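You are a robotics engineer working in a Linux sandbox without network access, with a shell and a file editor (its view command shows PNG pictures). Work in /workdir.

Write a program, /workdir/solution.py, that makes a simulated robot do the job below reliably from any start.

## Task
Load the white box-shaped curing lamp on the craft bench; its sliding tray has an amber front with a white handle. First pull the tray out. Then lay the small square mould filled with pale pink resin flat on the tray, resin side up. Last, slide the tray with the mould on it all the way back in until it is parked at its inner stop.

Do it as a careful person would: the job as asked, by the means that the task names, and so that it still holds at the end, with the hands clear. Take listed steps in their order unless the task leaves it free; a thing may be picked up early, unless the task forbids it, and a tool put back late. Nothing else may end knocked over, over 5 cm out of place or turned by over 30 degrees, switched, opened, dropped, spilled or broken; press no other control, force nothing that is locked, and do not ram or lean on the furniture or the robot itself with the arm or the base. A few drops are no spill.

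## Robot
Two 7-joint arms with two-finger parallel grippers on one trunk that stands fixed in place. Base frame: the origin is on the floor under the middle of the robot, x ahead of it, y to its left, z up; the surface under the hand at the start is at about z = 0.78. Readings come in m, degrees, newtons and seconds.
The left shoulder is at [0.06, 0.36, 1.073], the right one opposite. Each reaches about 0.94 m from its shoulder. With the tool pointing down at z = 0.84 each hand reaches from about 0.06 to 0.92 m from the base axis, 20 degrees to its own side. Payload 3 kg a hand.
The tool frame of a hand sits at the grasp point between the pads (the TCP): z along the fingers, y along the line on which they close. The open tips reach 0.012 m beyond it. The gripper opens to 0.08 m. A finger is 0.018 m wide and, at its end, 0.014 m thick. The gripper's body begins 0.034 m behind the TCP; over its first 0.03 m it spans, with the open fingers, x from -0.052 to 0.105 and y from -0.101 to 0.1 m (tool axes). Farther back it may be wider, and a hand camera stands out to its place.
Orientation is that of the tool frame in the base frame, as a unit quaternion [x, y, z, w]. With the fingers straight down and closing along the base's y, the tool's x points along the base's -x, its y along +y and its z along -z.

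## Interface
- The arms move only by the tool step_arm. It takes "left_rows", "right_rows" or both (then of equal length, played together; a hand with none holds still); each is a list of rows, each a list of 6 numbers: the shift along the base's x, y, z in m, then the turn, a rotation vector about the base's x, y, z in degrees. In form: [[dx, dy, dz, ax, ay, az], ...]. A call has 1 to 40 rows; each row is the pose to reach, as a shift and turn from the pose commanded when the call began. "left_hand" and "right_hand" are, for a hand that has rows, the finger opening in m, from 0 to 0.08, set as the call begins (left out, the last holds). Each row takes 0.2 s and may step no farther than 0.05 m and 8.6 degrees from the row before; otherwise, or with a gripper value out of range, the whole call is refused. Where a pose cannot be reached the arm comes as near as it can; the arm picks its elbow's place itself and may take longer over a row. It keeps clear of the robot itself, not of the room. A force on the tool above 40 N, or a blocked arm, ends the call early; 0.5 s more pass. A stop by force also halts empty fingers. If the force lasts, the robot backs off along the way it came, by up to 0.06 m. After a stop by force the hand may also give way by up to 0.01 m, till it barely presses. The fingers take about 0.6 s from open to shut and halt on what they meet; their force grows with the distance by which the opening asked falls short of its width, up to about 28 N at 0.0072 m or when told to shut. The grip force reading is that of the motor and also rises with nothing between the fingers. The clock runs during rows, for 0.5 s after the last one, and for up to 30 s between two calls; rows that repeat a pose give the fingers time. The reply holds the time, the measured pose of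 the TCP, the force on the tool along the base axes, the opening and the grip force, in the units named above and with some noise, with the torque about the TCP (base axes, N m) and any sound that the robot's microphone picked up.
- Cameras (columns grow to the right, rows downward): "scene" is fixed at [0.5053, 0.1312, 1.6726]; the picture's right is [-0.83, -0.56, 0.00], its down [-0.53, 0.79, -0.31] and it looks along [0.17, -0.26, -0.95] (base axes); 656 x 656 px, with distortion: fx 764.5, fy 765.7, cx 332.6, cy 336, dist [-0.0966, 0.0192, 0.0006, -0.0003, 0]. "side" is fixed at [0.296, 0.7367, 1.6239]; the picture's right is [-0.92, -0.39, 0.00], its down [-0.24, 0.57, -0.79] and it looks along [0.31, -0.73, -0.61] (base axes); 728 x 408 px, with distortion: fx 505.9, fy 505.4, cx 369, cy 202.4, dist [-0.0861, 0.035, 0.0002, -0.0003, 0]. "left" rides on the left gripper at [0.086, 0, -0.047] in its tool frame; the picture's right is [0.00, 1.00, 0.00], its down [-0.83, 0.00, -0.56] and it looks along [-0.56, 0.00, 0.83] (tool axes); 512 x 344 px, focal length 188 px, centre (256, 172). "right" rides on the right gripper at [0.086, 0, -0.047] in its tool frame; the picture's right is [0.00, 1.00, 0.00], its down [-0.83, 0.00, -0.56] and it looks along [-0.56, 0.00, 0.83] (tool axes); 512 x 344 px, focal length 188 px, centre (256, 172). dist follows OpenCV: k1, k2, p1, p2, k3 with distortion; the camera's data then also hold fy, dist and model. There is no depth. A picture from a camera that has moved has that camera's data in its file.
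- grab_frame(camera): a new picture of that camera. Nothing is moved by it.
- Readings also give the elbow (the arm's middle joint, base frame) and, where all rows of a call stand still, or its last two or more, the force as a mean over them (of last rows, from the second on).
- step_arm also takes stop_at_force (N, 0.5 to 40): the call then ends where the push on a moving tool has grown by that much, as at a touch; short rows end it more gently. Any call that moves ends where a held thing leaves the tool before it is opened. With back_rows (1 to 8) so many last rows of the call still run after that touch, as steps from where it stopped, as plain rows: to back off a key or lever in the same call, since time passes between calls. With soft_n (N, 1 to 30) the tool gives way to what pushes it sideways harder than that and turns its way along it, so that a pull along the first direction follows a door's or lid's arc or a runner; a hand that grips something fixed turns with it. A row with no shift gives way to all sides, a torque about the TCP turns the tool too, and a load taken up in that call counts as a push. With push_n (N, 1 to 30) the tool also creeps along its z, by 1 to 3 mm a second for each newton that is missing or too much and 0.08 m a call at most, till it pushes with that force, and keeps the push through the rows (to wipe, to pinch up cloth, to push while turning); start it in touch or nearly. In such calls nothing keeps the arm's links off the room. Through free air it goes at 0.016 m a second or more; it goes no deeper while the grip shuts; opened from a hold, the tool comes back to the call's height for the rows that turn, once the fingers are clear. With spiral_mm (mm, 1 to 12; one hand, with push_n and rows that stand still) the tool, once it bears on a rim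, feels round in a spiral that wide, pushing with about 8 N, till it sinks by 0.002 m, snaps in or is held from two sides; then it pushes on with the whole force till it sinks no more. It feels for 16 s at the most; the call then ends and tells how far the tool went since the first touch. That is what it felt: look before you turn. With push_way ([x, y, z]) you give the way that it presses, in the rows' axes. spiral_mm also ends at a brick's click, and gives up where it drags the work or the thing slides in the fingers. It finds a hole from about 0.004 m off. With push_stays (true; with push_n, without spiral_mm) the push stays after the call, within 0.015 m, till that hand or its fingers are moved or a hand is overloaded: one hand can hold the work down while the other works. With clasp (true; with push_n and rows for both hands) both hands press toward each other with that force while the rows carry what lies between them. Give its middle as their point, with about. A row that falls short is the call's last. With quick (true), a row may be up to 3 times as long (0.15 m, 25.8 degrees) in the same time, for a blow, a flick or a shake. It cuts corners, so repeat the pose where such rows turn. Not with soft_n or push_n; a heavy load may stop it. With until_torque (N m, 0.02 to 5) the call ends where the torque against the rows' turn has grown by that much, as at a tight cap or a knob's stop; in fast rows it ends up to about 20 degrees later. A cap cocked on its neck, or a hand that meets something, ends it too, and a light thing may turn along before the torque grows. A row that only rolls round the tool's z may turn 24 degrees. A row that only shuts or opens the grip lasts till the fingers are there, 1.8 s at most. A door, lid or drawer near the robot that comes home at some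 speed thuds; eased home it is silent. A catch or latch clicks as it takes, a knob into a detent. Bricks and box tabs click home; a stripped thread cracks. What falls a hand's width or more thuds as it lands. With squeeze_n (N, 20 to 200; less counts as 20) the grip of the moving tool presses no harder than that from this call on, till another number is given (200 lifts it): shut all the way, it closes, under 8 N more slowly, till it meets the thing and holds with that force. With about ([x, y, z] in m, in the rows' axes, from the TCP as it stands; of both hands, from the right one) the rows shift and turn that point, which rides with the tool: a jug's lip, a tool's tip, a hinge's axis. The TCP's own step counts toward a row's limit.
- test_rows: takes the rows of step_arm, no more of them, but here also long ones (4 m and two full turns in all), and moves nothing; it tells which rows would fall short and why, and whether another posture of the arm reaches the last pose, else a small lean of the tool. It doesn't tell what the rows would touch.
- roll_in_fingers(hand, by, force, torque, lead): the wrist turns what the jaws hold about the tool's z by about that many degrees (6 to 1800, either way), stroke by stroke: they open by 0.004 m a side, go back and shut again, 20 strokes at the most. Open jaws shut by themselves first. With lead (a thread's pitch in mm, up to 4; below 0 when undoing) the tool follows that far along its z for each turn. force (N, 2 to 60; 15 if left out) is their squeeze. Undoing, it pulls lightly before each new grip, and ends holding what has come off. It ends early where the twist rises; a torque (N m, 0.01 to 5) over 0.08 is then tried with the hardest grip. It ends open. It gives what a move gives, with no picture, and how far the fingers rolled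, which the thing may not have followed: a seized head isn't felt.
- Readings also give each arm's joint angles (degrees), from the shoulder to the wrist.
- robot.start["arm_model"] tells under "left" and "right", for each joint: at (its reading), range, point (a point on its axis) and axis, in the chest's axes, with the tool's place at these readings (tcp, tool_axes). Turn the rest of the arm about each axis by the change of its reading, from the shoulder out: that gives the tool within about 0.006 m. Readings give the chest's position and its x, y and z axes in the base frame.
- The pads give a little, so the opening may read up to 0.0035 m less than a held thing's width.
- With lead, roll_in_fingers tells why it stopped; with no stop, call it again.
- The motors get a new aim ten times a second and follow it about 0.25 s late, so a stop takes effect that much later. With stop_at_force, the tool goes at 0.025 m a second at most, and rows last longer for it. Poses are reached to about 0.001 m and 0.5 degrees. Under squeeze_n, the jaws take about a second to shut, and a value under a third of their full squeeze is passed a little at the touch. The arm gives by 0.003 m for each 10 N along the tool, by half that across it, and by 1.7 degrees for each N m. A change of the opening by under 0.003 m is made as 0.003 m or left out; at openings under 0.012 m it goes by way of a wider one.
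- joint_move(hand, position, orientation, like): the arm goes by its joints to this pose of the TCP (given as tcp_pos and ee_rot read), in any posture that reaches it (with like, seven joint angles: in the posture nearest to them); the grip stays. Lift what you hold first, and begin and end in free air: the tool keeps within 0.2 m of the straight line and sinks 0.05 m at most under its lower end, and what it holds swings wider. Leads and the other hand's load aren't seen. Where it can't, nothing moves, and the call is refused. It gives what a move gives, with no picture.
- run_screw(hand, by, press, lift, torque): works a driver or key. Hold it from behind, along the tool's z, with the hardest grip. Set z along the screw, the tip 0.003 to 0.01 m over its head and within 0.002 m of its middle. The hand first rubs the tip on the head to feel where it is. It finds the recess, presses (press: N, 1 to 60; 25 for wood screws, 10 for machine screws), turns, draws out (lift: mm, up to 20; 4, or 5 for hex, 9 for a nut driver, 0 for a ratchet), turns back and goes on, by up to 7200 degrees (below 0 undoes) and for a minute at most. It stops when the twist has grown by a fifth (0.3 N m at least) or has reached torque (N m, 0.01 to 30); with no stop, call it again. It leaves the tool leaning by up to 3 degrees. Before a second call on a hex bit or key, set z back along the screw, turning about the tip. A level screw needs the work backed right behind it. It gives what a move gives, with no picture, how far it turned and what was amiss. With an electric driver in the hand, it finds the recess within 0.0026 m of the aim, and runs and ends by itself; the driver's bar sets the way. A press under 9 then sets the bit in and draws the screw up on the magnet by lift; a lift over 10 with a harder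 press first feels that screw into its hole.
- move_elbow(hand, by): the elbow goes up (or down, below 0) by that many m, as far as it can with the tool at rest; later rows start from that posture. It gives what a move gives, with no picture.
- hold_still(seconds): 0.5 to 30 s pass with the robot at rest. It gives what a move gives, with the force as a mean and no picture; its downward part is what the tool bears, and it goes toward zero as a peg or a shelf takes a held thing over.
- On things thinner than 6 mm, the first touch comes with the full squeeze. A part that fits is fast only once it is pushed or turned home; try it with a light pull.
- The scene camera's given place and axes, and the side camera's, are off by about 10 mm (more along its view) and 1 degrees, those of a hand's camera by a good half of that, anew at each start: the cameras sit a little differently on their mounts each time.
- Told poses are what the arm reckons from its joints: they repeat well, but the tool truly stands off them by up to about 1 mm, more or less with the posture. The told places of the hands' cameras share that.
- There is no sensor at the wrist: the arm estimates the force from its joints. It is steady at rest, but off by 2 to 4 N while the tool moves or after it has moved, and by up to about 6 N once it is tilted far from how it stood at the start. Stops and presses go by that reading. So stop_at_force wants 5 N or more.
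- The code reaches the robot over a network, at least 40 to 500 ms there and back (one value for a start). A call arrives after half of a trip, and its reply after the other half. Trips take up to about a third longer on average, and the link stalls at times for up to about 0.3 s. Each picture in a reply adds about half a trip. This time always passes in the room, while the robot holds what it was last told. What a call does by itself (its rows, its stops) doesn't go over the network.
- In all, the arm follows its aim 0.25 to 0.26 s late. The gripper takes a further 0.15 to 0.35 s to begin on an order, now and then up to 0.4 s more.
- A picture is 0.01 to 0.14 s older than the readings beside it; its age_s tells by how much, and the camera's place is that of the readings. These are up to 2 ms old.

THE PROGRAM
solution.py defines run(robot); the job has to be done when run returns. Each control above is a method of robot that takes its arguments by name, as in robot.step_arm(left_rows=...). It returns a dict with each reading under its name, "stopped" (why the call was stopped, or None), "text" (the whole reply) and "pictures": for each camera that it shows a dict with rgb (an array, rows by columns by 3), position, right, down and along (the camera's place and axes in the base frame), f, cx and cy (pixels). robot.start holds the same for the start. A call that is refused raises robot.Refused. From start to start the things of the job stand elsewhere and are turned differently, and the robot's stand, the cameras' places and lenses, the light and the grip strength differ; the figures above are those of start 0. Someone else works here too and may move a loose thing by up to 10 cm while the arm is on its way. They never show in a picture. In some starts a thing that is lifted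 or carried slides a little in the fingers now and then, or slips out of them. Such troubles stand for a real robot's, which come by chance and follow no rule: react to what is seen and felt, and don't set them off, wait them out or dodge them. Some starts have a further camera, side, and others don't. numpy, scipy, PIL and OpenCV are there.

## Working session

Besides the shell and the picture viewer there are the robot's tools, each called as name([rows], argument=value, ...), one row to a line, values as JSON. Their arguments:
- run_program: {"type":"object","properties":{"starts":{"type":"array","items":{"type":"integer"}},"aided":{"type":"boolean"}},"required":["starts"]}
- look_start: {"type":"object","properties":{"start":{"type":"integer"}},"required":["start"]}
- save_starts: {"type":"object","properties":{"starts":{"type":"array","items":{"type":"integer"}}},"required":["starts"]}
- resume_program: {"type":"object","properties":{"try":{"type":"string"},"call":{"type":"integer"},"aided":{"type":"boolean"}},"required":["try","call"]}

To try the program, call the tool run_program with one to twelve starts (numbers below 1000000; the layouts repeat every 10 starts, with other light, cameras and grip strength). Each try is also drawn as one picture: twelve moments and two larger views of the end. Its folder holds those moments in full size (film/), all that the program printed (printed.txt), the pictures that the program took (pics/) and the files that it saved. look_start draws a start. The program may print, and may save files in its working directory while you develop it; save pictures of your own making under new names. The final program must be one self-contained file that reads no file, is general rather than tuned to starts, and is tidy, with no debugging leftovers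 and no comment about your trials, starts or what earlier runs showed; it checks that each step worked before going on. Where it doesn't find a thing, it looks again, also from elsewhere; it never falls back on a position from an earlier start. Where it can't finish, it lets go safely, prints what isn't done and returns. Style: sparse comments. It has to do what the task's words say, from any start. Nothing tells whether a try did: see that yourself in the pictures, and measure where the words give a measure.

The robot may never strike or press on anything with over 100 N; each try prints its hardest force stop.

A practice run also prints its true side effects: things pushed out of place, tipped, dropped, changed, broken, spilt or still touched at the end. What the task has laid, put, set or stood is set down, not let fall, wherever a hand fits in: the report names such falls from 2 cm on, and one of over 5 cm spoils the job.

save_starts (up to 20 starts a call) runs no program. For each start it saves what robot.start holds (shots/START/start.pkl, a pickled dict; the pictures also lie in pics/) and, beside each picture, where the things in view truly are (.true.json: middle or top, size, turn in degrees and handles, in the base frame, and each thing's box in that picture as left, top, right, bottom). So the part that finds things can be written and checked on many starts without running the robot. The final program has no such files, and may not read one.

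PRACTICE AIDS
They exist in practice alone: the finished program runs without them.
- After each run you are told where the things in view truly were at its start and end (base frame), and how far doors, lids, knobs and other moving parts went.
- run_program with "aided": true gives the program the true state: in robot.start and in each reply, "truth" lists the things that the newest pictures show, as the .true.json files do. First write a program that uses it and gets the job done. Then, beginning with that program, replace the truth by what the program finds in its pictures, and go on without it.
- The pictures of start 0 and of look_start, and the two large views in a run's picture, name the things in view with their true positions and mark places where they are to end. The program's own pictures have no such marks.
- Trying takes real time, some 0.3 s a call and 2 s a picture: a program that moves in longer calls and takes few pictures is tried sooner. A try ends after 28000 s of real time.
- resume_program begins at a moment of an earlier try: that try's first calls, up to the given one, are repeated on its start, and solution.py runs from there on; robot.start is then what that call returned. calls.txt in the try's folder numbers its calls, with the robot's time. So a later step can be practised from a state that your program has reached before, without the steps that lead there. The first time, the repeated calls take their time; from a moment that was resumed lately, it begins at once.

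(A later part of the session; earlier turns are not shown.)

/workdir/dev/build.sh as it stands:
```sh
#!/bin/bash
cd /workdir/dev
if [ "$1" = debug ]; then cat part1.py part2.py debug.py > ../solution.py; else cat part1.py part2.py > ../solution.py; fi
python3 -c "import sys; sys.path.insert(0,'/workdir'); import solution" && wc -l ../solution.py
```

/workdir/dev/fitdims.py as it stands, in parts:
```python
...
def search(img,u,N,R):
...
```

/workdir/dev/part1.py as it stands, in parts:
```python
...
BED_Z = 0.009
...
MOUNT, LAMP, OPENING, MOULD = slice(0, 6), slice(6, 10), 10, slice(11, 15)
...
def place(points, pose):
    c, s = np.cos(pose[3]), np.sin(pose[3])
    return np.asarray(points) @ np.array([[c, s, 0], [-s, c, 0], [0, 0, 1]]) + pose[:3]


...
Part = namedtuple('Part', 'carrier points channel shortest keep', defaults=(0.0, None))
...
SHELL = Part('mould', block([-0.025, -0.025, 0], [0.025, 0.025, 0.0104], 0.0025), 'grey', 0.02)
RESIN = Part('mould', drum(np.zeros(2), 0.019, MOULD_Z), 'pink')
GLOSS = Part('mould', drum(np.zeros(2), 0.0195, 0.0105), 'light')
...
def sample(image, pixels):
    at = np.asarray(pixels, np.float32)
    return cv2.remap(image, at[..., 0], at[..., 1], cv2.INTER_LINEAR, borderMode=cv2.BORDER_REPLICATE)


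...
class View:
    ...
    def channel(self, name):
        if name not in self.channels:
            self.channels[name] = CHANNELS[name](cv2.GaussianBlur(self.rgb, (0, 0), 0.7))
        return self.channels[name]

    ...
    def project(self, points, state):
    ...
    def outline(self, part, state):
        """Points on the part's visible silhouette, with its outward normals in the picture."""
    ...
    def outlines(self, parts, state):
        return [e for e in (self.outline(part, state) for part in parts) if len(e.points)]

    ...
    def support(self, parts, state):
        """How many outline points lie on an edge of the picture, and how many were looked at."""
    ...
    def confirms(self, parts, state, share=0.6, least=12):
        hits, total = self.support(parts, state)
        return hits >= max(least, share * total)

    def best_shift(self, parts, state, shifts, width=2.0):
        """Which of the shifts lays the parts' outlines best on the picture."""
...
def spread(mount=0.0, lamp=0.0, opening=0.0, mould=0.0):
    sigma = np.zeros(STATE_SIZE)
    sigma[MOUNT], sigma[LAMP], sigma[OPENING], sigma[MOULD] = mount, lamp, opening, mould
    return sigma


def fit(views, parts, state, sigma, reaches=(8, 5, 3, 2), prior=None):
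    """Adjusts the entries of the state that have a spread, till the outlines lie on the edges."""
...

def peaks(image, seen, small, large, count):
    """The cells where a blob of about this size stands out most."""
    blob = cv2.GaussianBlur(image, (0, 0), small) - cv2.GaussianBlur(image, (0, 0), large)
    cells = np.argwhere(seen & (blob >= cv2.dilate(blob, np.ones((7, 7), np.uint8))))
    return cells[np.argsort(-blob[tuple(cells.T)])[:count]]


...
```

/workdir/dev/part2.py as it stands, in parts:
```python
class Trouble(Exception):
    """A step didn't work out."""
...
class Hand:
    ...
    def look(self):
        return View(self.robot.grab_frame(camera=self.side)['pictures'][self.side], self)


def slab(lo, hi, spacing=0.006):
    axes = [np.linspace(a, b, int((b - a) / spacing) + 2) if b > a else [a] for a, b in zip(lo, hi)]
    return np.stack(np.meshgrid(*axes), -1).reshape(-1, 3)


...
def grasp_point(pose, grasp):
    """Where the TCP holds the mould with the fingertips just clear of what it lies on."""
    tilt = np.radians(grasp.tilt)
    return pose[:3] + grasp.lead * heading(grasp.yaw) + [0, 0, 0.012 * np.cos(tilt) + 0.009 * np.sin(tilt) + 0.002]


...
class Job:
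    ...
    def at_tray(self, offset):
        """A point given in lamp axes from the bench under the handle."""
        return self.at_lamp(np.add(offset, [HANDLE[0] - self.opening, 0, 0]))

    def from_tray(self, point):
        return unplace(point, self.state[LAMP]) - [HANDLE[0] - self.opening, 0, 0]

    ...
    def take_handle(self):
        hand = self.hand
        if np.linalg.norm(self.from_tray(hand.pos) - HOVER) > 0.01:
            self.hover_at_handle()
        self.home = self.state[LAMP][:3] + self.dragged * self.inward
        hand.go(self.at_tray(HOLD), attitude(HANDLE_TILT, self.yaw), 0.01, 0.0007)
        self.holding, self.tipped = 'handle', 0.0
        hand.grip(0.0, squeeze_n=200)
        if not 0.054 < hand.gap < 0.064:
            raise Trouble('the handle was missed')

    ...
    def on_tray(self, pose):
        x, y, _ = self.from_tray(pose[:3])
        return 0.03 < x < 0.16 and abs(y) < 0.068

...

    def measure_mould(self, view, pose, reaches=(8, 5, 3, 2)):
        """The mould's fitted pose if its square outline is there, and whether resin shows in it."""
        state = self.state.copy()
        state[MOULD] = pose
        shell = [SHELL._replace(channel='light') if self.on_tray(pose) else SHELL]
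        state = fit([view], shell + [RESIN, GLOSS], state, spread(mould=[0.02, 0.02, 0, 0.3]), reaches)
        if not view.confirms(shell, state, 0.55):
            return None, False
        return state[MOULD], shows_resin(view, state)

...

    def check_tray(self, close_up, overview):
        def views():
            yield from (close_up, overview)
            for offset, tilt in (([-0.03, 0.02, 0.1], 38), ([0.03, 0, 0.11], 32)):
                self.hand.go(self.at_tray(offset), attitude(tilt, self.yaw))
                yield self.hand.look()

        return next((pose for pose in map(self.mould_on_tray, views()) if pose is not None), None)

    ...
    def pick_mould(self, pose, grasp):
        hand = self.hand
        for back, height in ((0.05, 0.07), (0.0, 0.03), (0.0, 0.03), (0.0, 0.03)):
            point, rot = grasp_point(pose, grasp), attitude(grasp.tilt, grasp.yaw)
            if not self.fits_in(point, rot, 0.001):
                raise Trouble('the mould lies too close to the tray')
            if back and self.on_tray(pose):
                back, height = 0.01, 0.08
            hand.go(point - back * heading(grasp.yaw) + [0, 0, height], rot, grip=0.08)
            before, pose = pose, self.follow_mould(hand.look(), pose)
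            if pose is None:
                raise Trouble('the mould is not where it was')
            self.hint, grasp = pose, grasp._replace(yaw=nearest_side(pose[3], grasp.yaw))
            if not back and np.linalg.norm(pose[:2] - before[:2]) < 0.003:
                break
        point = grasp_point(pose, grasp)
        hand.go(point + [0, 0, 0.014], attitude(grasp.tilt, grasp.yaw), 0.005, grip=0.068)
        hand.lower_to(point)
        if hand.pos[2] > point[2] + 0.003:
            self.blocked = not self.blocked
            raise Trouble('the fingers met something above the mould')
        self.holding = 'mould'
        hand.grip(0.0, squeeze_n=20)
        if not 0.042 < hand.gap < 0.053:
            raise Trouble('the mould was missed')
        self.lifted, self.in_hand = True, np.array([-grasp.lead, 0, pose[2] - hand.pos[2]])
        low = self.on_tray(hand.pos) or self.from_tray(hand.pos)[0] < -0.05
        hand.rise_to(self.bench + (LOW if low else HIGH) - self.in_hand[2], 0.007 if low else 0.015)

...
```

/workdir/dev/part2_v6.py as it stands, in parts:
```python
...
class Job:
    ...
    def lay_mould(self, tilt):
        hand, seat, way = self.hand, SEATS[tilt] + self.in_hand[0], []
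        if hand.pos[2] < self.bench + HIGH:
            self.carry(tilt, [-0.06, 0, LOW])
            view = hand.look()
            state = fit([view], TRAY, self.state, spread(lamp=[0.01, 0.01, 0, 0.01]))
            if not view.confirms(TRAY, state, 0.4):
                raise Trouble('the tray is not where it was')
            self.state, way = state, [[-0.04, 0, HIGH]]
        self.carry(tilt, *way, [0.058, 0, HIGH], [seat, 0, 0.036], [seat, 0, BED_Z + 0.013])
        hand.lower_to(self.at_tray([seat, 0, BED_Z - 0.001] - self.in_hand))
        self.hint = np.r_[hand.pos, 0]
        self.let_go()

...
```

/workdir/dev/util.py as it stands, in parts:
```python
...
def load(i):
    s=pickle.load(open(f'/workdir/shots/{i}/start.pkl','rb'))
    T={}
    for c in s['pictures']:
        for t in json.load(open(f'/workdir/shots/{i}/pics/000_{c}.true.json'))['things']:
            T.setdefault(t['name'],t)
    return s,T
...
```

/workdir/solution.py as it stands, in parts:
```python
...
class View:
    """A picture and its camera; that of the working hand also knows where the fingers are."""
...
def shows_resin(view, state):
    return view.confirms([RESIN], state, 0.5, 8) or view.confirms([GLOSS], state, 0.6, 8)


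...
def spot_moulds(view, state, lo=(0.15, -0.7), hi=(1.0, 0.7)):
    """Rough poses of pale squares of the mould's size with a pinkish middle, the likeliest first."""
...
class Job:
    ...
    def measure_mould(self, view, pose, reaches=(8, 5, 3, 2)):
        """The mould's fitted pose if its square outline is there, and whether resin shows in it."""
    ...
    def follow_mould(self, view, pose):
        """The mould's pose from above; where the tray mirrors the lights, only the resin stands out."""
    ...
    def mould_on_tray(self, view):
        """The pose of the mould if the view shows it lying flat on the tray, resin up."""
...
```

View /tmp/a.png

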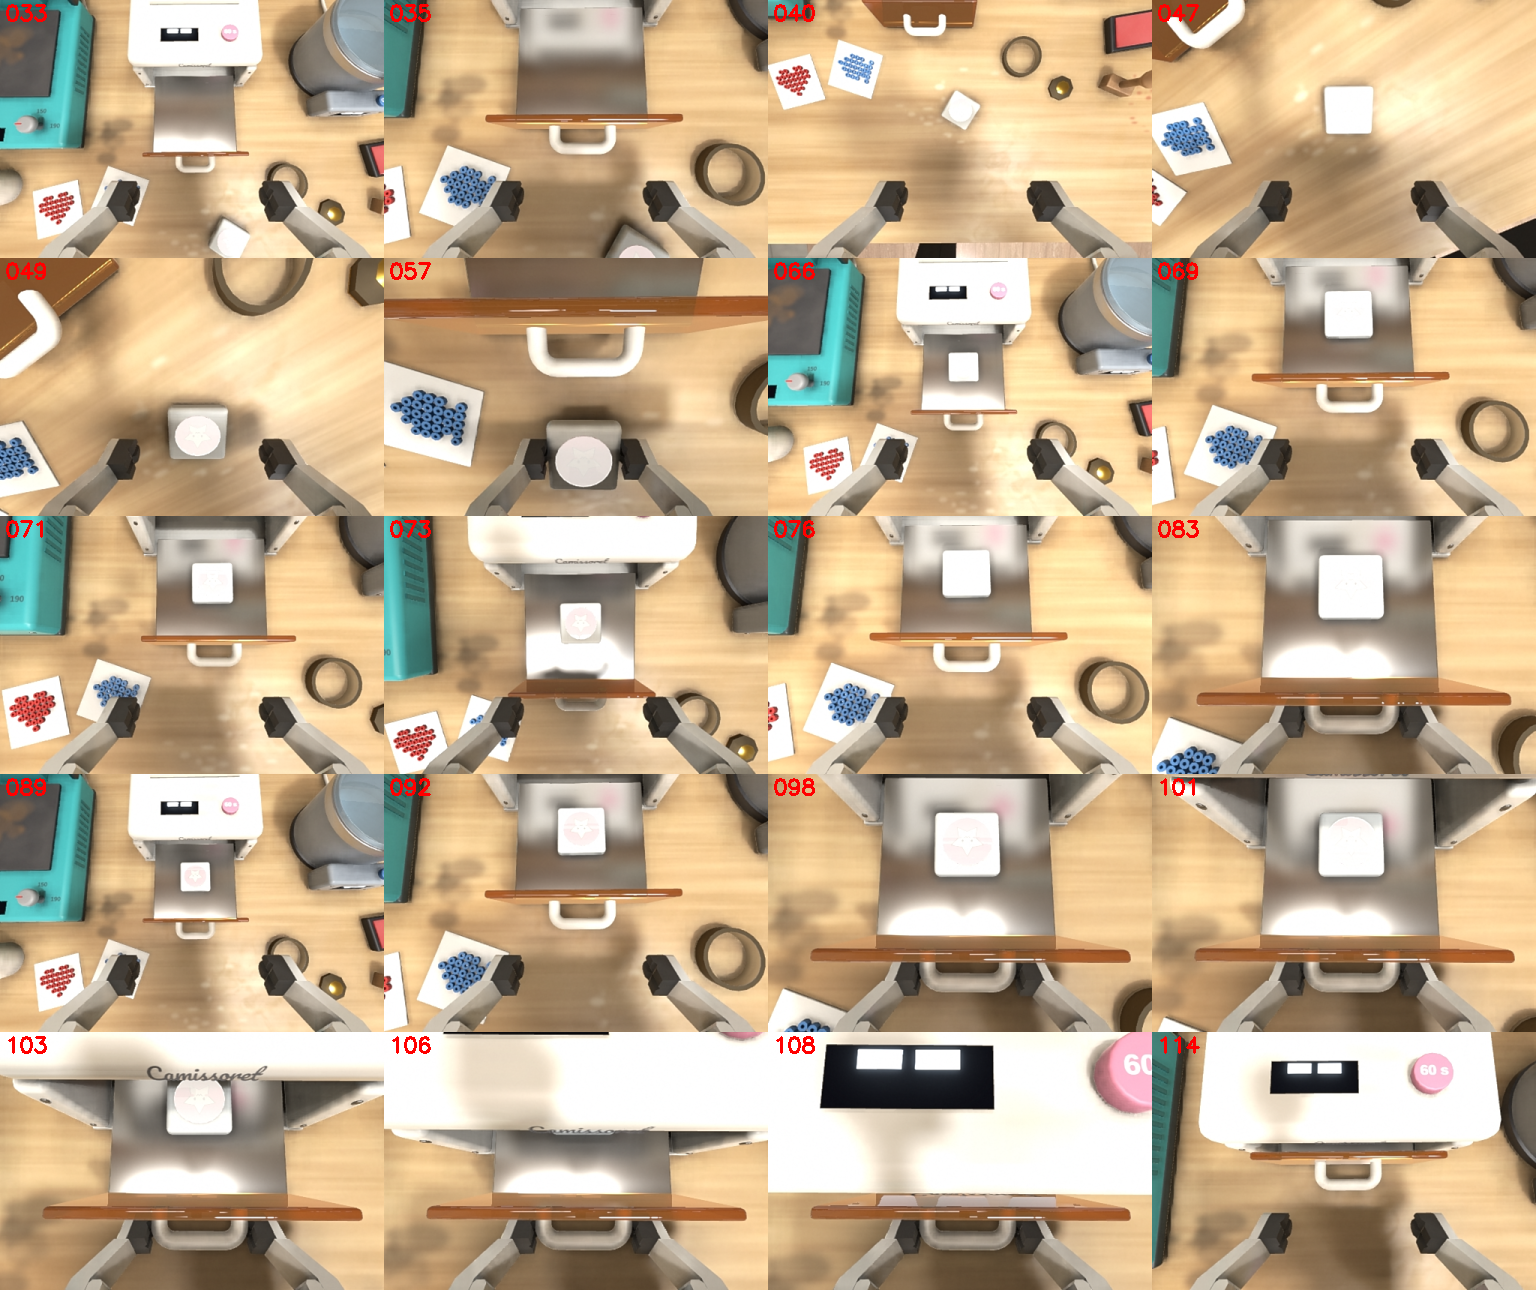

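```bash
cd /workdir && ls shots | tr '\n' ' '; cat > dev/expo.py <<'E'
import glob,cv2,numpy as np,re
rows={}
for f in glob.glob('/workdir/runs/*/pics/000_right.png')+glob.glob('/workdir/shots/*/pics/*right.png'):
    m=re.search(r'start(\d+)|shots/(\d+)',f); n=int(m.group(1) or m.group(2))
    if n in rows: continue
    im=cv2.imread(f)[...,::-1].astype(float)
    # bench: wood coloured pixels in the upper part
    p=im[60:230,60:450].reshape(-1,3); w=p[(p[:,0]>p[:,2]*1.15)]
    l=w.mean(1); c=np.median(w[l>np.percentile(l,50)],0)
    g=im.mean(-1); hp=g-cv2.GaussianBlur(g,(0,0),1.5)
    rows[n]=(c.mean(),c[2]/c[0],c[1]/np.sqrt(c[0]*c[2]),np.median(abs(hp[330:])))
for k,name in enumerate(['bright','b/r','green','noise']):
    o=sorted(rows,key=lambda n:rows[n][k])
    print(name,len(o),[(n,round(rows[n][k],2)) for n in o[:6]],'...',round(rows[o[len(o)//2]][k],2),'...',[(n,round(rows[n][k],2)) for n in o[-8:]])
E
python3 dev/expo.py | sed 's/np.float64//g'
```

```text
0 1 10 11 12 13 14 15 16 17 18 19 2 3 4 5 6 7 8 9 bright 47 [(2, (120.33)), (5, (120.67)), (53, (124.33)), (12, (125.0)), (54, (127.33)), (36, (128.67))] ... 143.0 ... [(20, (156.33)), (47, (156.33)), (17, (157.33)), (59, (158.67)), (57, (160.0)), (4, (163.0)), (0, (169.33)), (55, (206.0))]
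b/r 47 [(44, (0.56)), (18, (0.57)), (9, (0.58)), (39, (0.59)), (14, (0.59)), (11, (0.59))] ... 0.62 ... [(47, (0.66)), (10, (0.66)), (36, (0.66)), (19, (0.67)), (4, (0.67)), (0, (0.67)), (49, (0.68)), (8, (0.69))]
green 47 [(11, (1.04)), (20, (1.05)), (51, (1.05)), (53, (1.05)), (2, (1.05)), (39, (1.06))] ... 1.07 ... [(13, (1.07)), (45, (1.07)), (34, (1.08)), (46, (1.08)), (5, (1.08)), (1, (1.08)), (40, (1.08)), (14, (1.08))]
noise 47 [(30, (0.4)), (9, (0.4)), (46, (0.58)), (3, (0.58)), (41, (0.61)), (36, (0.61))] ... 1.21 ... [(50, (1.72)), (2, (1.73)), (48, (1.81)), (39, (1.83)), (16, (1.85)), (13, (1.87)), (7, (1.9)), (57, (2.16))]
```

save_starts(starts=[200,201,202,203,204,205,206,207,208,209,210,211,212,213,214,215,216,217,218,219])

```text
shots/200: start.pkl, pics/000_scene.true.json, pics/000_right.true.json, pics/000_left.true.json, pics/000_side.true.json
shots/201: start.pkl, pics/000_scene.true.json, pics/000_right.true.json, pics/000_left.true.json, pics/000_side.true.json
shots/202: start.pkl, pics/000_scene.true.json, pics/000_right.true.json, pics/000_left.true.json, pics/000_side.true.json
shots/203: start.pkl, pics/000_scene.true.json, pics/000_right.true.json, pics/000_left.true.json, pics/000_side.true.json
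shots/204: start.pkl, pics/000_scene.true.json, pics/000_right.true.json, pics/000_left.true.json, pics/000_side.true.json
shots/205: start.pkl, pics/000_scene.true.json, pics/000_right.true.json, pics/000_left.true.json, pics/000_side.true.json
shots/206: start.pkl, pics/000_scene.true.json, pics/000_right.true.json, pics/000_left.true.json, pics/000_side.true.json
shots/207: start.pkl, pics/000_scene.true.json, pics/000_right.true.json, pics/000_left.true.json, pics/000_side.true.json
shots/208: start.pkl, pics/000_scene.true.json, pics/000_right.true.json, pics/000_left.true.json, pics/000_side.true.json
shots/209: start.pkl, pics/000_scene.true.json, pics/000_right.true.json, pics/000_left.true.json, pics/000_side.true.json
shots/210: start.pkl, pics/000_scene.true.json, pics/000_right.true.json, pics/000_left.true.json, pics/000_side.true.json
shots/211: start.pkl, pics/000_scene.true.json, pics/000_right.true.json, pics/000_left.true.json, pics/000_side.true.json
shots/212: start.pkl, pics/000_scene.true.json, pics/000_right.true.json, pics/000_left.true.json, pics/000_side.true.json
shots/213: start.pkl, pics/000_scene.true.json, pics/000_right.true.json, pics/000_left.true.json, pics/000_side.true.json
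shots/214: start.pkl, pics/000_scene.true.json, pics/000_right.true.json, pics/000_left.true.json, pics/000_side.true.json
shots/215: start.pkl, pics/000_scene.true.json, pics/000_right.true.json, pics/000_left.true.json, pics/000_side.true.json
shots/216: start.pkl, pics/000_scene.true.json, pics/000_right.true.json, pics/000_left.true.json, pics/000_side.true.json
shots/217: start.pkl, pics/000_scene.true.json, pics/000_right.true.json, pics/000_left.true.json, pics/000_side.true.json
shots/218: start.pkl, pics/000_scene.true.json, pics/000_right.true.json, pics/000_left.true.json, pics/000_side.true.json
shots/219: start.pkl, pics/000_scene.true.json, pics/000_right.true.json, pics/000_left.true.json, pics/000_side.true.json
```

save_starts(starts=[220,221,222,223,224,225,226,227,228,229,230,231,232,233,234,235,236,237,238,239])

```text
shots/220: start.pkl, pics/000_scene.true.json, pics/000_right.true.json, pics/000_left.true.json, pics/000_side.true.json
shots/221: start.pkl, pics/000_scene.true.json, pics/000_right.true.json, pics/000_left.true.json, pics/000_side.true.json
shots/222: start.pkl, pics/000_scene.true.json, pics/000_right.true.json, pics/000_left.true.json, pics/000_side.true.json
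shots/223: start.pkl, pics/000_scene.true.json, pics/000_right.true.json, pics/000_left.true.json, pics/000_side.true.json
shots/224: start.pkl, pics/000_scene.true.json, pics/000_right.true.json, pics/000_left.true.json, pics/000_side.true.json
shots/225: start.pkl, pics/000_scene.true.json, pics/000_right.true.json, pics/000_left.true.json, pics/000_side.true.json
shots/226: start.pkl, pics/000_scene.true.json, pics/000_right.true.json, pics/000_left.true.json, pics/000_side.true.json
shots/227: start.pkl, pics/000_scene.true.json, pics/000_right.true.json, pics/000_left.true.json, pics/000_side.true.json
shots/228: start.pkl, pics/000_scene.true.json, pics/000_right.true.json, pics/000_left.true.json, pics/000_side.true.json
shots/229: start.pkl, pics/000_scene.true.json, pics/000_right.true.json, pics/000_left.true.json, pics/000_side.true.json
shots/230: start.pkl, pics/000_scene.true.json, pics/000_right.true.json, pics/000_left.true.json, pics/000_side.true.json
shots/231: start.pkl, pics/000_scene.true.json, pics/000_right.true.json, pics/000_left.true.json, pics/000_side.true.json
shots/232: start.pkl, pics/000_scene.true.json, pics/000_right.true.json, pics/000_left.true.json, pics/000_side.true.json
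shots/233: start.pkl, pics/000_scene.true.json, pics/000_right.true.json, pics/000_left.true.json, pics/000_side.true.json
shots/234: start.pkl, pics/000_scene.true.json, pics/000_right.true.json, pics/000_left.true.json, pics/000_side.true.json
shots/235: start.pkl, pics/000_scene.true.json, pics/000_right.true.json, pics/000_left.true.json, pics/000_side.true.json
shots/236: start.pkl, pics/000_scene.true.json, pics/000_right.true.json, pics/000_left.true.json, pics/000_side.true.json
shots/237: start.pkl, pics/000_scene.true.json, pics/000_right.true.json, pics/000_left.true.json, pics/000_side.true.json
shots/238: start.pkl, pics/000_scene.true.json, pics/000_right.true.json, pics/000_left.true.json, pics/000_side.true.json
shots/239: start.pkl, pics/000_scene.true.json, pics/000_right.true.json, pics/000_left.true.json, pics/000_side.true.json
```

save_starts(starts=[240,241,242,243,244,245,246,247,248,249,250,251,252,253,254,255,256,257,258,259])

```text
shots/240: start.pkl, pics/000_scene.true.json, pics/000_right.true.json, pics/000_left.true.json, pics/000_side.true.json
shots/241: start.pkl, pics/000_scene.true.json, pics/000_right.true.json, pics/000_left.true.json, pics/000_side.true.json
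shots/242: start.pkl, pics/000_scene.true.json, pics/000_right.true.json, pics/000_left.true.json, pics/000_side.true.json
shots/243: start.pkl, pics/000_scene.true.json, pics/000_right.true.json, pics/000_left.true.json, pics/000_side.true.json
shots/244: start.pkl, pics/000_scene.true.json, pics/000_right.true.json, pics/000_left.true.json, pics/000_side.true.json
shots/245: start.pkl, pics/000_scene.true.json, pics/000_right.true.json, pics/000_left.true.json, pics/000_side.true.json
shots/246: start.pkl, pics/000_scene.true.json, pics/000_right.true.json, pics/000_left.true.json, pics/000_side.true.json
shots/247: start.pkl, pics/000_scene.true.json, pics/000_right.true.json, pics/000_left.true.json, pics/000_side.true.json
shots/248: start.pkl, pics/000_scene.true.json, pics/000_right.true.json, pics/000_left.true.json, pics/000_side.true.json
shots/249: start.pkl, pics/000_scene.true.json, pics/000_right.true.json, pics/000_left.true.json, pics/000_side.true.json
shots/250: start.pkl, pics/000_scene.true.json, pics/000_right.true.json, pics/000_left.true.json, pics/000_side.true.json
shots/251: start.pkl, pics/000_scene.true.json, pics/000_right.true.json, pics/000_left.true.json, pics/000_side.true.json
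shots/252: start.pkl, pics/000_scene.true.json, pics/000_right.true.json, pics/000_left.true.json, pics/000_side.true.json
shots/253: start.pkl, pics/000_scene.true.json, pics/000_right.true.json, pics/000_left.true.json, pics/000_side.true.json
shots/254: start.pkl, pics/000_scene.true.json, pics/000_right.true.json, pics/000_left.true.json, pics/000_side.true.json
shots/255: start.pkl, pics/000_scene.true.json, pics/000_right.true.json, pics/000_left.true.json, pics/000_side.true.json
shots/256: start.pkl, pics/000_scene.true.json, pics/000_right.true.json, pics/000_left.true.json, pics/000_side.true.json
shots/257: start.pkl, pics/000_scene.true.json, pics/000_right.true.json, pics/000_left.true.json, pics/000_side.true.json
shots/258: start.pkl, pics/000_scene.true.json, pics/000_right.true.json, pics/000_left.true.json, pics/000_side.true.json
shots/259: start.pkl, pics/000_scene.true.json, pics/000_right.true.json, pics/000_left.true.json, pics/000_side.true.json
```

save_starts(starts=[260,261,262,263,264,265,266,267,268,269,270,271,272,273,274,275,276,277,278,279])

```text
shots/260: start.pkl, pics/000_scene.true.json, pics/000_right.true.json, pics/000_left.true.json, pics/000_side.true.json
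shots/261: start.pkl, pics/000_scene.true.json, pics/000_right.true.json, pics/000_left.true.json, pics/000_side.true.json
shots/262: start.pkl, pics/000_scene.true.json, pics/000_right.true.json, pics/000_left.true.json, pics/000_side.true.json
shots/263: start.pkl, pics/000_scene.true.json, pics/000_right.true.json, pics/000_left.true.json, pics/000_side.true.json
shots/264: start.pkl, pics/000_scene.true.json, pics/000_right.true.json, pics/000_left.true.json, pics/000_side.true.json
shots/265: start.pkl, pics/000_scene.true.json, pics/000_right.true.json, pics/000_left.true.json, pics/000_side.true.json
shots/266: start.pkl, pics/000_scene.true.json, pics/000_right.true.json, pics/000_left.true.json, pics/000_side.true.json
shots/267: start.pkl, pics/000_scene.true.json, pics/000_right.true.json, pics/000_left.true.json, pics/000_side.true.json
shots/268: start.pkl, pics/000_scene.true.json, pics/000_right.true.json, pics/000_left.true.json, pics/000_side.true.json
shots/269: start.pkl, pics/000_scene.true.json, pics/000_right.true.json, pics/000_left.true.json, pics/000_side.true.json
shots/270: start.pkl, pics/000_scene.true.json, pics/000_right.true.json, pics/000_left.true.json, pics/000_side.true.json
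shots/271: start.pkl, pics/000_scene.true.json, pics/000_right.true.json, pics/000_left.true.json, pics/000_side.true.json
shots/272: start.pkl, pics/000_scene.true.json, pics/000_right.true.json, pics/000_left.true.json, pics/000_side.true.json
shots/273: start.pkl, pics/000_scene.true.json, pics/000_right.true.json, pics/000_left.true.json, pics/000_side.true.json
shots/274: start.pkl, pics/000_scene.true.json, pics/000_right.true.json, pics/000_left.true.json, pics/000_side.true.json
shots/275: start.pkl, pics/000_scene.true.json, pics/000_right.true.json, pics/000_left.true.json, pics/000_side.true.json
shots/276: start.pkl, pics/000_scene.true.json, pics/000_right.true.json, pics/000_left.true.json, pics/000_side.true.json
shots/277: start.pkl, pics/000_scene.true.json, pics/000_right.true.json, pics/000_left.true.json, pics/000_side.true.json
shots/278: start.pkl, pics/000_scene.true.json, pics/000_right.true.json, pics/000_left.true.json, pics/000_side.true.json
shots/279: start.pkl, pics/000_scene.true.json, pics/000_right.true.json, pics/000_left.true.json, pics/000_side.true.json
```

```bash
cd /workdir && python3 dev/expo.py | sed 's/np.float64//g'; sed 's/right.png/left.png/g' dev/expo.py > /tmp/e2.py; python3 /tmp/e2.py | sed 's/np.float64//g' | head -2; python3 - <<'E'
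import cv2,numpy as np
t=[cv2.resize(cv2.imread(f'/workdir/runs/040_start55/pics/000_{c}.png'),(400,300)) for c in ('scene','left','right')]
cv2.imwrite('/tmp/a.png',np.hstack(t))
E
```

```text
bright 127 [(276, (111.67)), (241, (114.67)), (229, (119.33)), (2, (120.33)), (5, (120.67)), (233, (121.67))] ... 141.33 ... [(217, (162.0)), (4, (163.0)), (255, (164.0)), (200, (164.67)), (254, (166.0)), (246, (168.0)), (0, (169.33)), (55, (206.0))]
b/r 127 [(246, (0.56)), (44, (0.56)), (18, (0.57)), (276, (0.57)), (223, (0.57)), (9, (0.58))] ... 0.63 ... [(243, (0.66)), (19, (0.67)), (229, (0.67)), (222, (0.67)), (4, (0.67)), (0, (0.67)), (49, (0.68)), (8, (0.69))]
green 127 [(11, (1.04)), (214, (1.04)), (247, (1.04)), (266, (1.05)), (253, (1.05)), (20, (1.05))] ... 1.07 ... [(1, (1.08)), (220, (1.08)), (40, (1.08)), (264, (1.08)), (14, (1.08)), (236, (1.08)), (235, (1.09)), (246, (1.09))]
noise 127 [(30, (0.4)), (9, (0.4)), (268, (0.46)), (212, (0.46)), (265, (0.52)), (46, (0.58))] ... 1.07 ... [(39, (1.83)), (16, (1.85)), (13, (1.87)), (7, (1.9)), (250, (1.99)), (259, (2.0)), (219, (2.02)), (57, (2.16))]
bright 127 [(24, (93.33)), (43, (102.0)), (247, (105.0)), (17, (107.33)), (237, (107.33)), (34, (108.33))] ... 130.67 ... [(58, (148.67)), (52, (149.0)), (208, (149.0)), (57, (151.67)), (47, (152.0)), (39, (152.33)), (231, (154.67)), (49, (156.0))]
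b/r 127 [(0, (0.55)), (55, (0.57)), (54, (0.57)), (248, (0.58)), (24, (0.58)), (209, (0.58))] ... 0.62 ... [(256, (0.66)), (254, (0.66)), (49, (0.66)), (266, (0.66)), (11, (0.67)), (20, (0.68)), (15, (0.68)), (59, (0.68))]
```

View /tmp/a.png

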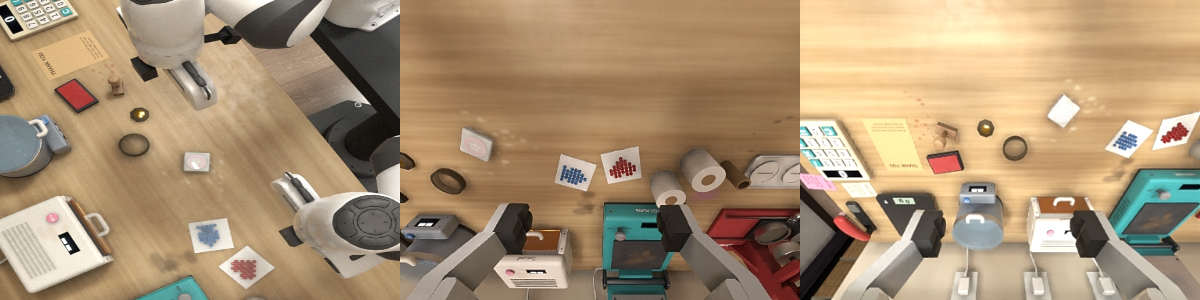

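```bash
cd /workdir && cat > dev/gain.py <<'E'
import sys, pickle, glob, numpy as np, collections
sys.path.insert(0,'/workdir')
import solution as S
from multiprocessing import Pool
class H: pass
def view(x,gain):
    h=H(); st=x['state']; c=x['cam']
    h.pos=np.array(st[c+'_tcp_pos']); h.rot=S.Rot.from_quat(st[c+'_ee_rot']); h.gap=st[c+'_finger_gap']
    return S.View(dict(x['pic'],rgb=np.clip(np.asarray(x['pic']['rgb'])*gain,0,255).astype(np.uint8)),h),h
def one(a):
    f,gain=a; out=[]
    for i,x in enumerate(pickle.load(open(f,'rb'))):
        m=x['truth'].get('filled resin mould'); t=x['truth'].get('curing tray')
        if not m or x['cam'] not in ('left','right') or m['tilt']>3: continue
        v,h=view(x,gain); j=S.Job.__new__(S.Job); j.state=x['est'].copy(); c=np.array(m['centre'])
        ok=lambda p: p is not None and np.linalg.norm(p[:2]-c[:2])<0.005
        if x['tag']=='find_mould' and c[2]<0.79 and np.linalg.norm(h.pos[:2]-c[:2])<0.12:
            r=None
            for score,rough in S.spot_moulds(v,j.state,h.pos[:2]-0.3,h.pos[:2]+0.3)[:3]:
                pose,resin=j.measure_mould(v,rough,(4,3,2))
                if score>0.7 and resin: r=pose; break
            out.append(('find',ok(r),r is not None and not ok(r),f,i))
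        elif x['tag']=='pick_mould':
            pose=np.r_[c[:2]+0.001,j.bench+(S.BED_Z if c[2]>0.79 else 0),np.radians(m['yaw'])]
            r=j.follow_mould(v,pose); near=h.pos[2]-c[2]<0.05
            out.append(('pick near' if near else 'pick far',ok(r),r is not None and not ok(r),f,i))
            if r is not None:
                s=j.state.copy(); s[S.MOULD]=r; out.append(('resin near' if near else 'resin far',bool(S.shows_resin(v,s)),False,f,i))
        elif x['tag'] in ('hover_at_handle','views','follow_lamp') and t['now']>0.082:
            if x['tag']=='follow_lamp': j.state[S.OPENING]=t['now']
            r=j.mould_on_tray(v)
            if c[2]>0.79: out.append(('tray '+x['tag'],ok(r),r is not None and not ok(r),f,i))
            else: out.append(('empty '+x['tag'],r is None,r is not None,f,i))
    return out
if __name__=='__main__':
    fs=[f for f in sorted(glob.glob('/workdir/runs/0[23]*/shots.pkl')) if int(f.split('/')[-2][:3])>=23]
    for gain in map(float,sys.argv[1:]):
        with Pool(8) as p: res=sum(p.map(one,[(f,gain) for f in fs]),[])
        print('gain',gain)
        for k in sorted({r[0] for r in res}):
            q=[r for r in res if r[0]==k]; print('  ',k,sum(r[1] for r in q),'/',len(q),'wrong',sum(r[2] for r in q),[(r[3].split('/')[-2],r[4]) for r in q if not r[1]][:3])
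E
nproc; time python3 dev/gain.py 1 1.5 1.8 0.6
```

```text
2
gain 1.0
   empty follow_lamp 75 / 75 wrong 0 []
   empty hover_at_handle 35 / 35 wrong 0 []
   empty views 10 / 10 wrong 0 []
   find 34 / 34 wrong 0 []
   pick far 51 / 51 wrong 0 []
   pick near 40 / 41 wrong 0 [('037_start34', 20)]
   resin far 51 / 51 wrong 0 []
   resin near 39 / 40 wrong 0 [('038_start39', 22)]
   tray follow_lamp 97 / 97 wrong 0 []
   tray hover_at_handle 60 / 60 wrong 0 []
gain 1.5
   empty follow_lamp 74 / 75 wrong 1 [('038_start39', 7)]
   empty hover_at_handle 33 / 35 wrong 2 [('038_start39', 9), ('038_start39', 14)]
   empty views 10 / 10 wrong 0 []
   find 10 / 34 wrong 0 [('023_start29', 10), ('023_start29', 15), ('023_start3', 10)]
   pick far 51 / 51 wrong 0 []
   pick near 40 / 41 wrong 0 [('037_start34', 20)]
   resin far 40 / 51 wrong 0 [('023_start3', 11), ('023_start8', 11), ('025_start28', 12)]
   resin near 38 / 40 wrong 0 [('038_start39', 12), ('038_start39', 22)]
   tray follow_lamp 47 / 97 wrong 0 [('023_start3', 16), ('023_start3', 17), ('023_start3', 18)]
   tray hover_at_handle 39 / 60 wrong 0 [('023_start8', 15), ('025_start3', 18), ('026_start17', 16)]
gain 1.8
   empty follow_lamp 74 / 75 wrong 1 [('037_start34', 8)]
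   empty hover_at_handle 35 / 35 wrong 0 []
   empty views 10 / 10 wrong 0 []
   find 3 / 34 wrong 0 [('023_start29', 10), ('023_start29', 15), ('023_start3', 10)]
   pick far 51 / 51 wrong 0 []
   pick near 40 / 41 wrong 0 [('037_start34', 20)]
   resin far 24 / 51 wrong 0 [('023_start29', 11), ('023_start29', 16), ('023_start3', 11)]
   resin near 36 / 40 wrong 0 [('026_start13', 17), ('038_start30', 13), ('038_start39', 12)]
   tray follow_lamp 1 / 97 wrong 0 [('023_start29', 21), ('023_start29', 22), ('023_start29', 23)]
   tray hover_at_handle 13 / 60 wrong 0 [('023_start29', 20), ('023_start3', 15), ('023_start8', 15)]
gain 0.6
   empty follow_lamp 75 / 75 wrong 0 []
   empty hover_at_handle 35 / 35 wrong 0 []
   empty views 10 / 10 wrong 0 []
   find 34 / 34 wrong 0 []
   pick far 51 / 51 wrong 0 []
   pick near 40 / 41 wrong 0 [('037_start34', 20)]
   resin far 51 / 51 wrong 0 []
   resin near 39 / 40 wrong 0 [('038_start39', 22)]
   tray follow_lamp 97 / 97 wrong 0 []
   tray hover_at_handle 60 / 60 wrong 0 []
real	0m33.024s
user	0m57.472s
sys	0m6.701s
```

```bash
cd /workdir && python3 - <<'E'
p='dev/part1.py'
s=open(p).read()
old='''def peaks(image, seen, small, large, count):
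'''
new='''def burnt_out(view, state):
    """Whether the mould's top is too bright for the camera to show the resin."""
    pixels = view.project(place(RESIN.points * [0.75, 0.75, 1], state[MOULD]), state)
    return np.median(sample(view.rgb, pixels[None]).max(-1)) > 247


def peaks(image, seen, small, large, count):
'''
s=s.replace(old,new)
old='''RESIN = Part('mould','''
new='''SHELL_ON_TRAY = SHELL._replace(channel='light')
RESIN = Part('mould','''
s=s.replace(old,new)
open(p,'w').write(s)

p='dev/part2.py'
s=open(p).read()
old=s[s.index('    def measure_mould(self, view, pose'):s.index('    def check_tray(self')]
new='''    def with_mould(self, pose):
        state = self.state.copy()
        state[MOULD] = pose
        return state

    def measure_mould(self, view, pose, reaches=(8, 5, 3, 2)):
        """The mould's fitted pose if its square outline is there, and whether its top may be the resin side."""
        shell = [SHELL_ON_TRAY if self.on_tray(pose) else SHELL]
        state = fit([view], shell + [RESIN, GLOSS], self.with_mould(pose), spread(mould=[0.02, 0.02, 0, 0.3]), reaches)
        if not view.confirms(shell, state, 0.55):
            return None, False
        return state[MOULD], view.confirms(shell, state, 0.75) if burnt_out(view, state) else shows_resin(view, state)

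    def follow_mould(self, view, pose):
        """The mould's pose from above; where the tray mirrors the lights, only the resin stands out."""
        found, _ = self.measure_mould(view, pose)
        if found is not None or not self.on_tray(pose):
            return found
        state = fit([view], [RESIN, GLOSS], self.with_mould(pose), spread(mould=[0.01, 0.01, 0, 0]), (5, 3, 2))
        return state[MOULD] if shows_resin(view, state) else None

    def mould_on_tray(self, view):
        """The pose of the mould if the view shows it lying flat on the tray, resin up."""
        shifts = place(slab([-0.045, -0.066, 0], [0.045, 0.066, 0], 0.0015), [0, 0, 0, self.yaw])
        for cue in ([RESIN], [SHELL_ON_TRAY]):
            state = self.with_mould(np.r_[self.at_tray([0.09, 0, BED_Z]), self.yaw])
            state[MOULD][:3] += shifts[view.best_shift(cue, state, shifts)]
            state = fit([view], cue, state, spread(mould=[0.01, 0.01, 0, 0]), (3, 2))
            turned = [state[MOULD] + [0, 0, 0, turn] for turn in np.radians(np.arange(-45, 45, 5))]
            rough = max(turned, key=lambda pose: view.support([SHELL_ON_TRAY], self.with_mould(pose))[0])
            pose, resin = self.measure_mould(view, rough, (3, 2))
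            if resin:
                return pose
        return None

'''
s=s.replace(old,new)
old='''        hand = self.hand
        for back, height in ((0.05'''
new='''        hand, resin = self.hand, False
        for back, height in ((0.05'''
assert old in s
s=s.replace(old,new)
old='''            before, pose = pose, self.follow_mould(hand.look(), pose)
            if pose is None:
                raise Trouble('the mould is not where it was')
'''
new='''            view = hand.look()
            before, pose = pose, self.follow_mould(view, pose)
            if pose is None:
                raise Trouble('the mould is not where it was')
            resin = resin or shows_resin(view, self.with_mould(pose))
'''
assert old in s
s=s.replace(old,new)
old='''                break
        point = grasp_point(pose, grasp)
'''
new='''                break
        if not (resin or burnt_out(view, self.with_mould(pose))):
            raise Trouble('no resin shows in the mould')
        point = grasp_point(pose, grasp)
'''
assert old in s
s=s.replace(old,new)
open(p,'w').write(s)
E
dev/build.sh; awk 'length>120' solution.py; python3 dev/gain.py 1 1.25 1.5 1.8
```

```text
1041 ../solution.py
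gain 1.0
   empty follow_lamp 75 / 75 wrong 0 []
   empty hover_at_handle 35 / 35 wrong 0 []
   empty views 10 / 10 wrong 0 []
   find 34 / 34 wrong 0 []
   pick far 51 / 51 wrong 0 []
   pick near 40 / 41 wrong 0 [('037_start34', 20)]
   resin far 51 / 51 wrong 0 []
   resin near 39 / 40 wrong 0 [('038_start39', 22)]
   tray follow_lamp 97 / 97 wrong 0 []
   tray hover_at_handle 60 / 60 wrong 0 []
gain 1.25
   empty follow_lamp 75 / 75 wrong 0 []
   empty hover_at_handle 33 / 35 wrong 2 [('038_start39', 9), ('038_start39', 14)]
   empty views 10 / 10 wrong 0 []
   find 34 / 34 wrong 0 []
   pick far 51 / 51 wrong 0 []
   pick near 40 / 41 wrong 0 [('037_start34', 20)]
   resin far 50 / 51 wrong 0 [('025_start28', 12)]
   resin near 39 / 40 wrong 0 [('038_start39', 22)]
   tray follow_lamp 97 / 97 wrong 0 []
   tray hover_at_handle 59 / 60 wrong 0 [('039_start20', 15)]
gain 1.5
   empty follow_lamp 74 / 75 wrong 1 [('038_start39', 7)]
   empty hover_at_handle 33 / 35 wrong 2 [('038_start39', 9), ('038_start39', 14)]
   empty views 10 / 10 wrong 0 []
   find 32 / 34 wrong 0 [('026_start11', 11), ('026_start11', 19)]
   pick far 51 / 51 wrong 0 []
   pick near 40 / 41 wrong 0 [('037_start34', 20)]
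   resin far 40 / 51 wrong 0 [('023_start3', 11), ('023_start8', 11), ('025_start28', 12)]
   resin near 38 / 40 wrong 0 [('038_start39', 12), ('038_start39', 22)]
   tray follow_lamp 95 / 97 wrong 0 [('038_start30', 31), ('039_start24', 24)]
   tray hover_at_handle 60 / 60 wrong 0 []
gain 1.8
   empty follow_lamp 74 / 75 wrong 1 [('037_start34', 8)]
   empty hover_at_handle 32 / 35 wrong 3 [('023_start29', 9), ('023_start29', 14), ('033_start32', 1)]
   empty views 10 / 10 wrong 0 []
   find 29 / 34 wrong 0 [('023_start29', 15), ('025_start28', 11), ('026_start14', 11)]
   pick far 51 / 51 wrong 0 []
   pick near 40 / 41 wrong 0 [('037_start34', 20)]
   resin far 24 / 51 wrong 0 [('023_start29', 11), ('023_start29', 16), ('023_start3', 11)]
   resin near 36 / 40 wrong 0 [('026_start13', 17), ('038_start30', 13), ('038_start39', 12)]
   tray follow_lamp 93 / 97 wrong 0 [('037_start34', 23), ('038_start30', 31), ('038_start39', 26)]
   tray hover_at_handle 59 / 60 wrong 0 [('038_start36', 24)]
```

```bash
cd /workdir && python3 - <<'E'
import sys; sys.path.insert(0,'dev')
from gain import *
import cv2
np.set_printoptions(precision=4,suppress=True)
T=[]
for f,i,g in (('038_start39',9,1.25),('038_start39',7,1.5),('023_start29',9,1.8),('033_start32',1,1.8),('037_start34',8,1.8),('039_start20',15,1.25)):
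    x=pickle.load(open(f'runs/{f}/shots.pkl','rb'))[i]
    v,h=view(x,g); j=S.Job.__new__(S.Job); j.state=x['est'].copy()
    if x['tag']=='follow_lamp': j.state[S.OPENING]=x['truth']['curing tray']['now']
    r=j.mould_on_tray(v); im=v.rgb.astype(np.uint8)[...,::-1].copy()
    if r is None:
        m=x['truth']['filled resin mould']; r,_=j.measure_mould(v,np.r_[m['centre'][:2],j.bench+S.BED_Z,np.radians(m['yaw'])])
    s=j.with_mould(r)
    print(f,i,j.from_tray(r[:3]),[v.support([p],s) for p in (S.SHELL_ON_TRAY,S.RESIN,S.GLOSS)],S.burnt_out(v,s))
    for e in v.outlines([S.SHELL,S.RESIN],s):
        for p in e.pixels: cv2.circle(im,tuple(int(round(a)) for a in p),0,(0,0,255),-1)
    T.append(im)
cv2.imwrite('/tmp/a.png',np.vstack([np.hstack(T[:3]),np.hstack(T[3:])]))
E
```

```text
038_start39 9 [ 0.1327 -0.0367  0.009 ] [(30, 46), (13, 24), (5, 24)] False
038_start39 7 [ 0.1308 -0.0323  0.009 ] [(35, 62), (12, 24), (9, 24)] False
023_start29 9 [ 0.1342 -0.0293  0.009 ] [(39, 49), (2, 24), (6, 24)] True
033_start32 1 [ 0.1275 -0.0359  0.009 ] [(36, 47), (5, 24), (4, 24)] True
037_start34 8 [ 0.1299 -0.0344  0.009 ] [(36, 63), (4, 24), (15, 25)] False
039_start20 15 [ 0.0917 -0.0488  0.009 ] [(29, 51), (24, 24), (0, 24)] True
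```

View /tmp/a.png

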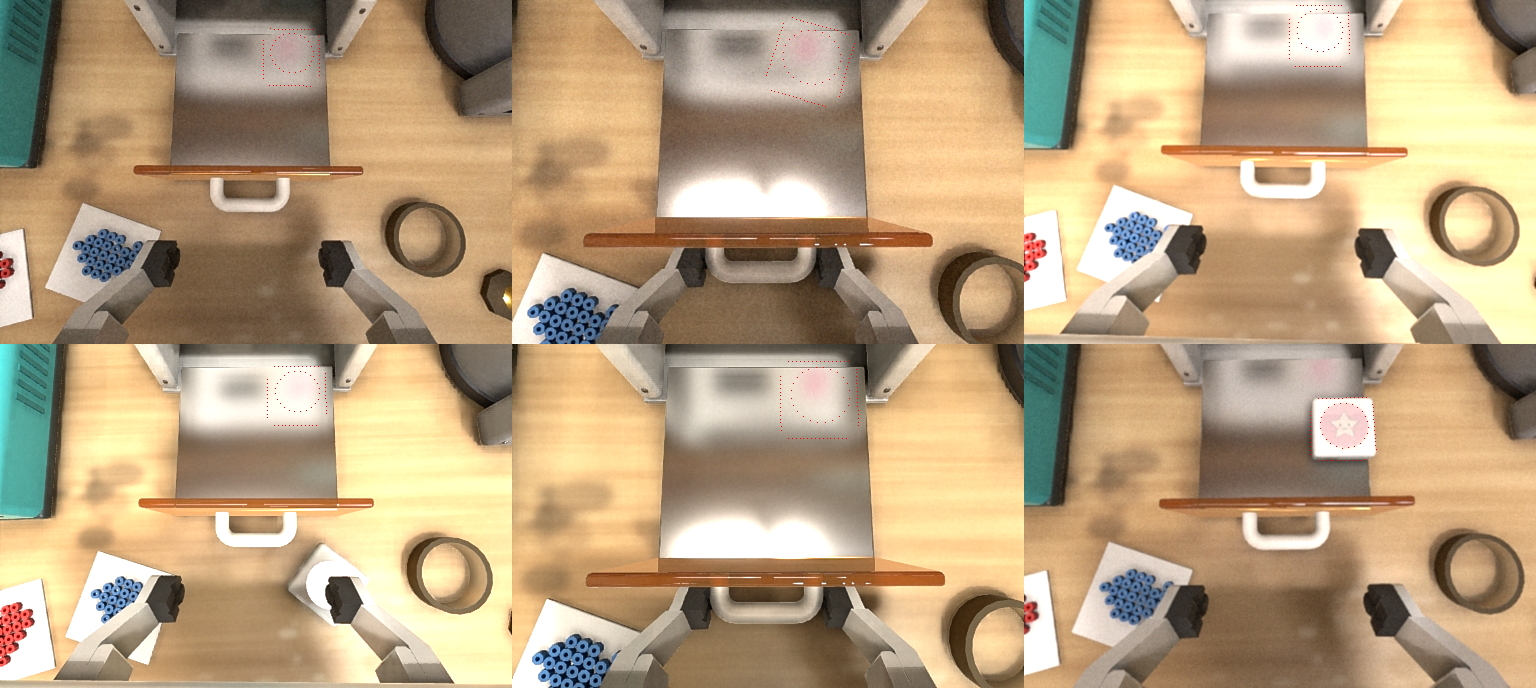

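```bash
cd /workdir && cat > /tmp/c.py <<'E'
import sys; sys.path.insert(0,'/workdir/dev')
from gain import *
np.set_printoptions(precision=2,suppress=True,linewidth=200)
def steps(v,part,s):
    e=v.outline(part,s); im=v.channel(part.channel)
    if not len(e.pixels): return np.zeros(1)
    return (S.sample(im,(e.pixels-2*e.normals)[None])-S.sample(im,(e.pixels+2*e.normals)[None]))[0]
def two(a):
    f,gain=a; out=[]
    for i,x in enumerate(pickle.load(open(f,'rb'))):
        m=x['truth'].get('filled resin mould'); t=x['truth'].get('curing tray')
        if not m or x['cam'] not in ('left','right') or m['tilt']>3: continue
        if x['tag'] in ('hover_at_handle','views','follow_lamp','survey_lamp') and t['now']>0.082:
            v,h=view(x,gain); j=S.Job.__new__(S.Job); j.state=x['est'].copy(); c=np.array(m['centre'])
            j.state[S.OPENING]=t['now']
            if not j.state[:6].any(): continue
            pose=np.r_[c[:2],j.bench+S.BED_Z,np.radians(m['yaw'])] if c[2]>0.79 else np.r_[j.at_tray([0.13,-0.034,S.BED_Z]),j.yaw]
            s=S.fit([v],[S.SHELL_ON_TRAY,S.RESIN,S.GLOSS],j.with_mould(pose),S.spread(mould=[0.02,0.02,0,0.3]),(5,3,2))
            a,b=v.support([S.SHELL_ON_TRAY],s); r=v.support([S.RESIN],s)
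            out.append((c[2]>0.79,np.median(steps(v,S.SHELL_ON_TRAY,s)),a/max(b,1),r[0]/max(r[1],1)))
    return out
fs=[f for f in sorted(glob.glob('/workdir/runs/0[23]*/shots.pkl')) if int(f.split('/')[-2][:3])>=23]
for g in (0.65,1,1.4,1.8):
    with Pool(2) as p: r=np.array(sum(p.map(two,[(f,g) for f in fs]),[]))
    for k in (1,0):
        q=r[r[:,0]==k]; print(g,'mould' if k else 'empty',len(q),*[np.percentile(q[:,c],[0,3,50,97,100]) for c in (1,2,3)])
E
python3 /tmp/c.py
```

```text
0.65 mould 214 [30.83 37.13 50.6  82.18 88.22] [0.63 0.74 0.94 1.   1.  ] [1. 1. 1. 1. 1.]
0.65 empty 149 [-3.19 -1.13  3.64  7.32  8.02] [0.   0.   0.24 0.6  0.65] [0.   0.   0.   0.17 0.21]
1 mould 214 [ 47.49  56.92  77.96 126.49 135.81] [0.65 0.74 0.94 1.   1.  ] [1. 1. 1. 1. 1.]
1 empty 149 [-4.74 -1.28  5.92 11.15 12.29] [0.   0.   0.39 0.67 0.8 ] [0.   0.   0.08 0.21 0.38]
1.4 mould 214 [ 58.32  78.16 105.1  156.32 164.35] [0.67 0.74 0.88 1.   1.  ] [0.   0.22 1.   1.   1.  ]
1.4 empty 149 [-4.06 -1.02  8.14 15.47 16.43] [0.   0.05 0.47 0.7  0.78] [0.   0.   0.12 0.29 0.5 ]
1.8 mould 214 [ 61.76  79.91 104.44 134.05 143.15] [0.69 0.75 1.   1.   1.  ] [0. 0. 0. 1. 1.]
1.8 empty 149 [-4.47 -1.47  9.21 18.68 21.96] [0.   0.08 0.46 0.67 0.79] [0.   0.   0.12 0.3  0.42]
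```

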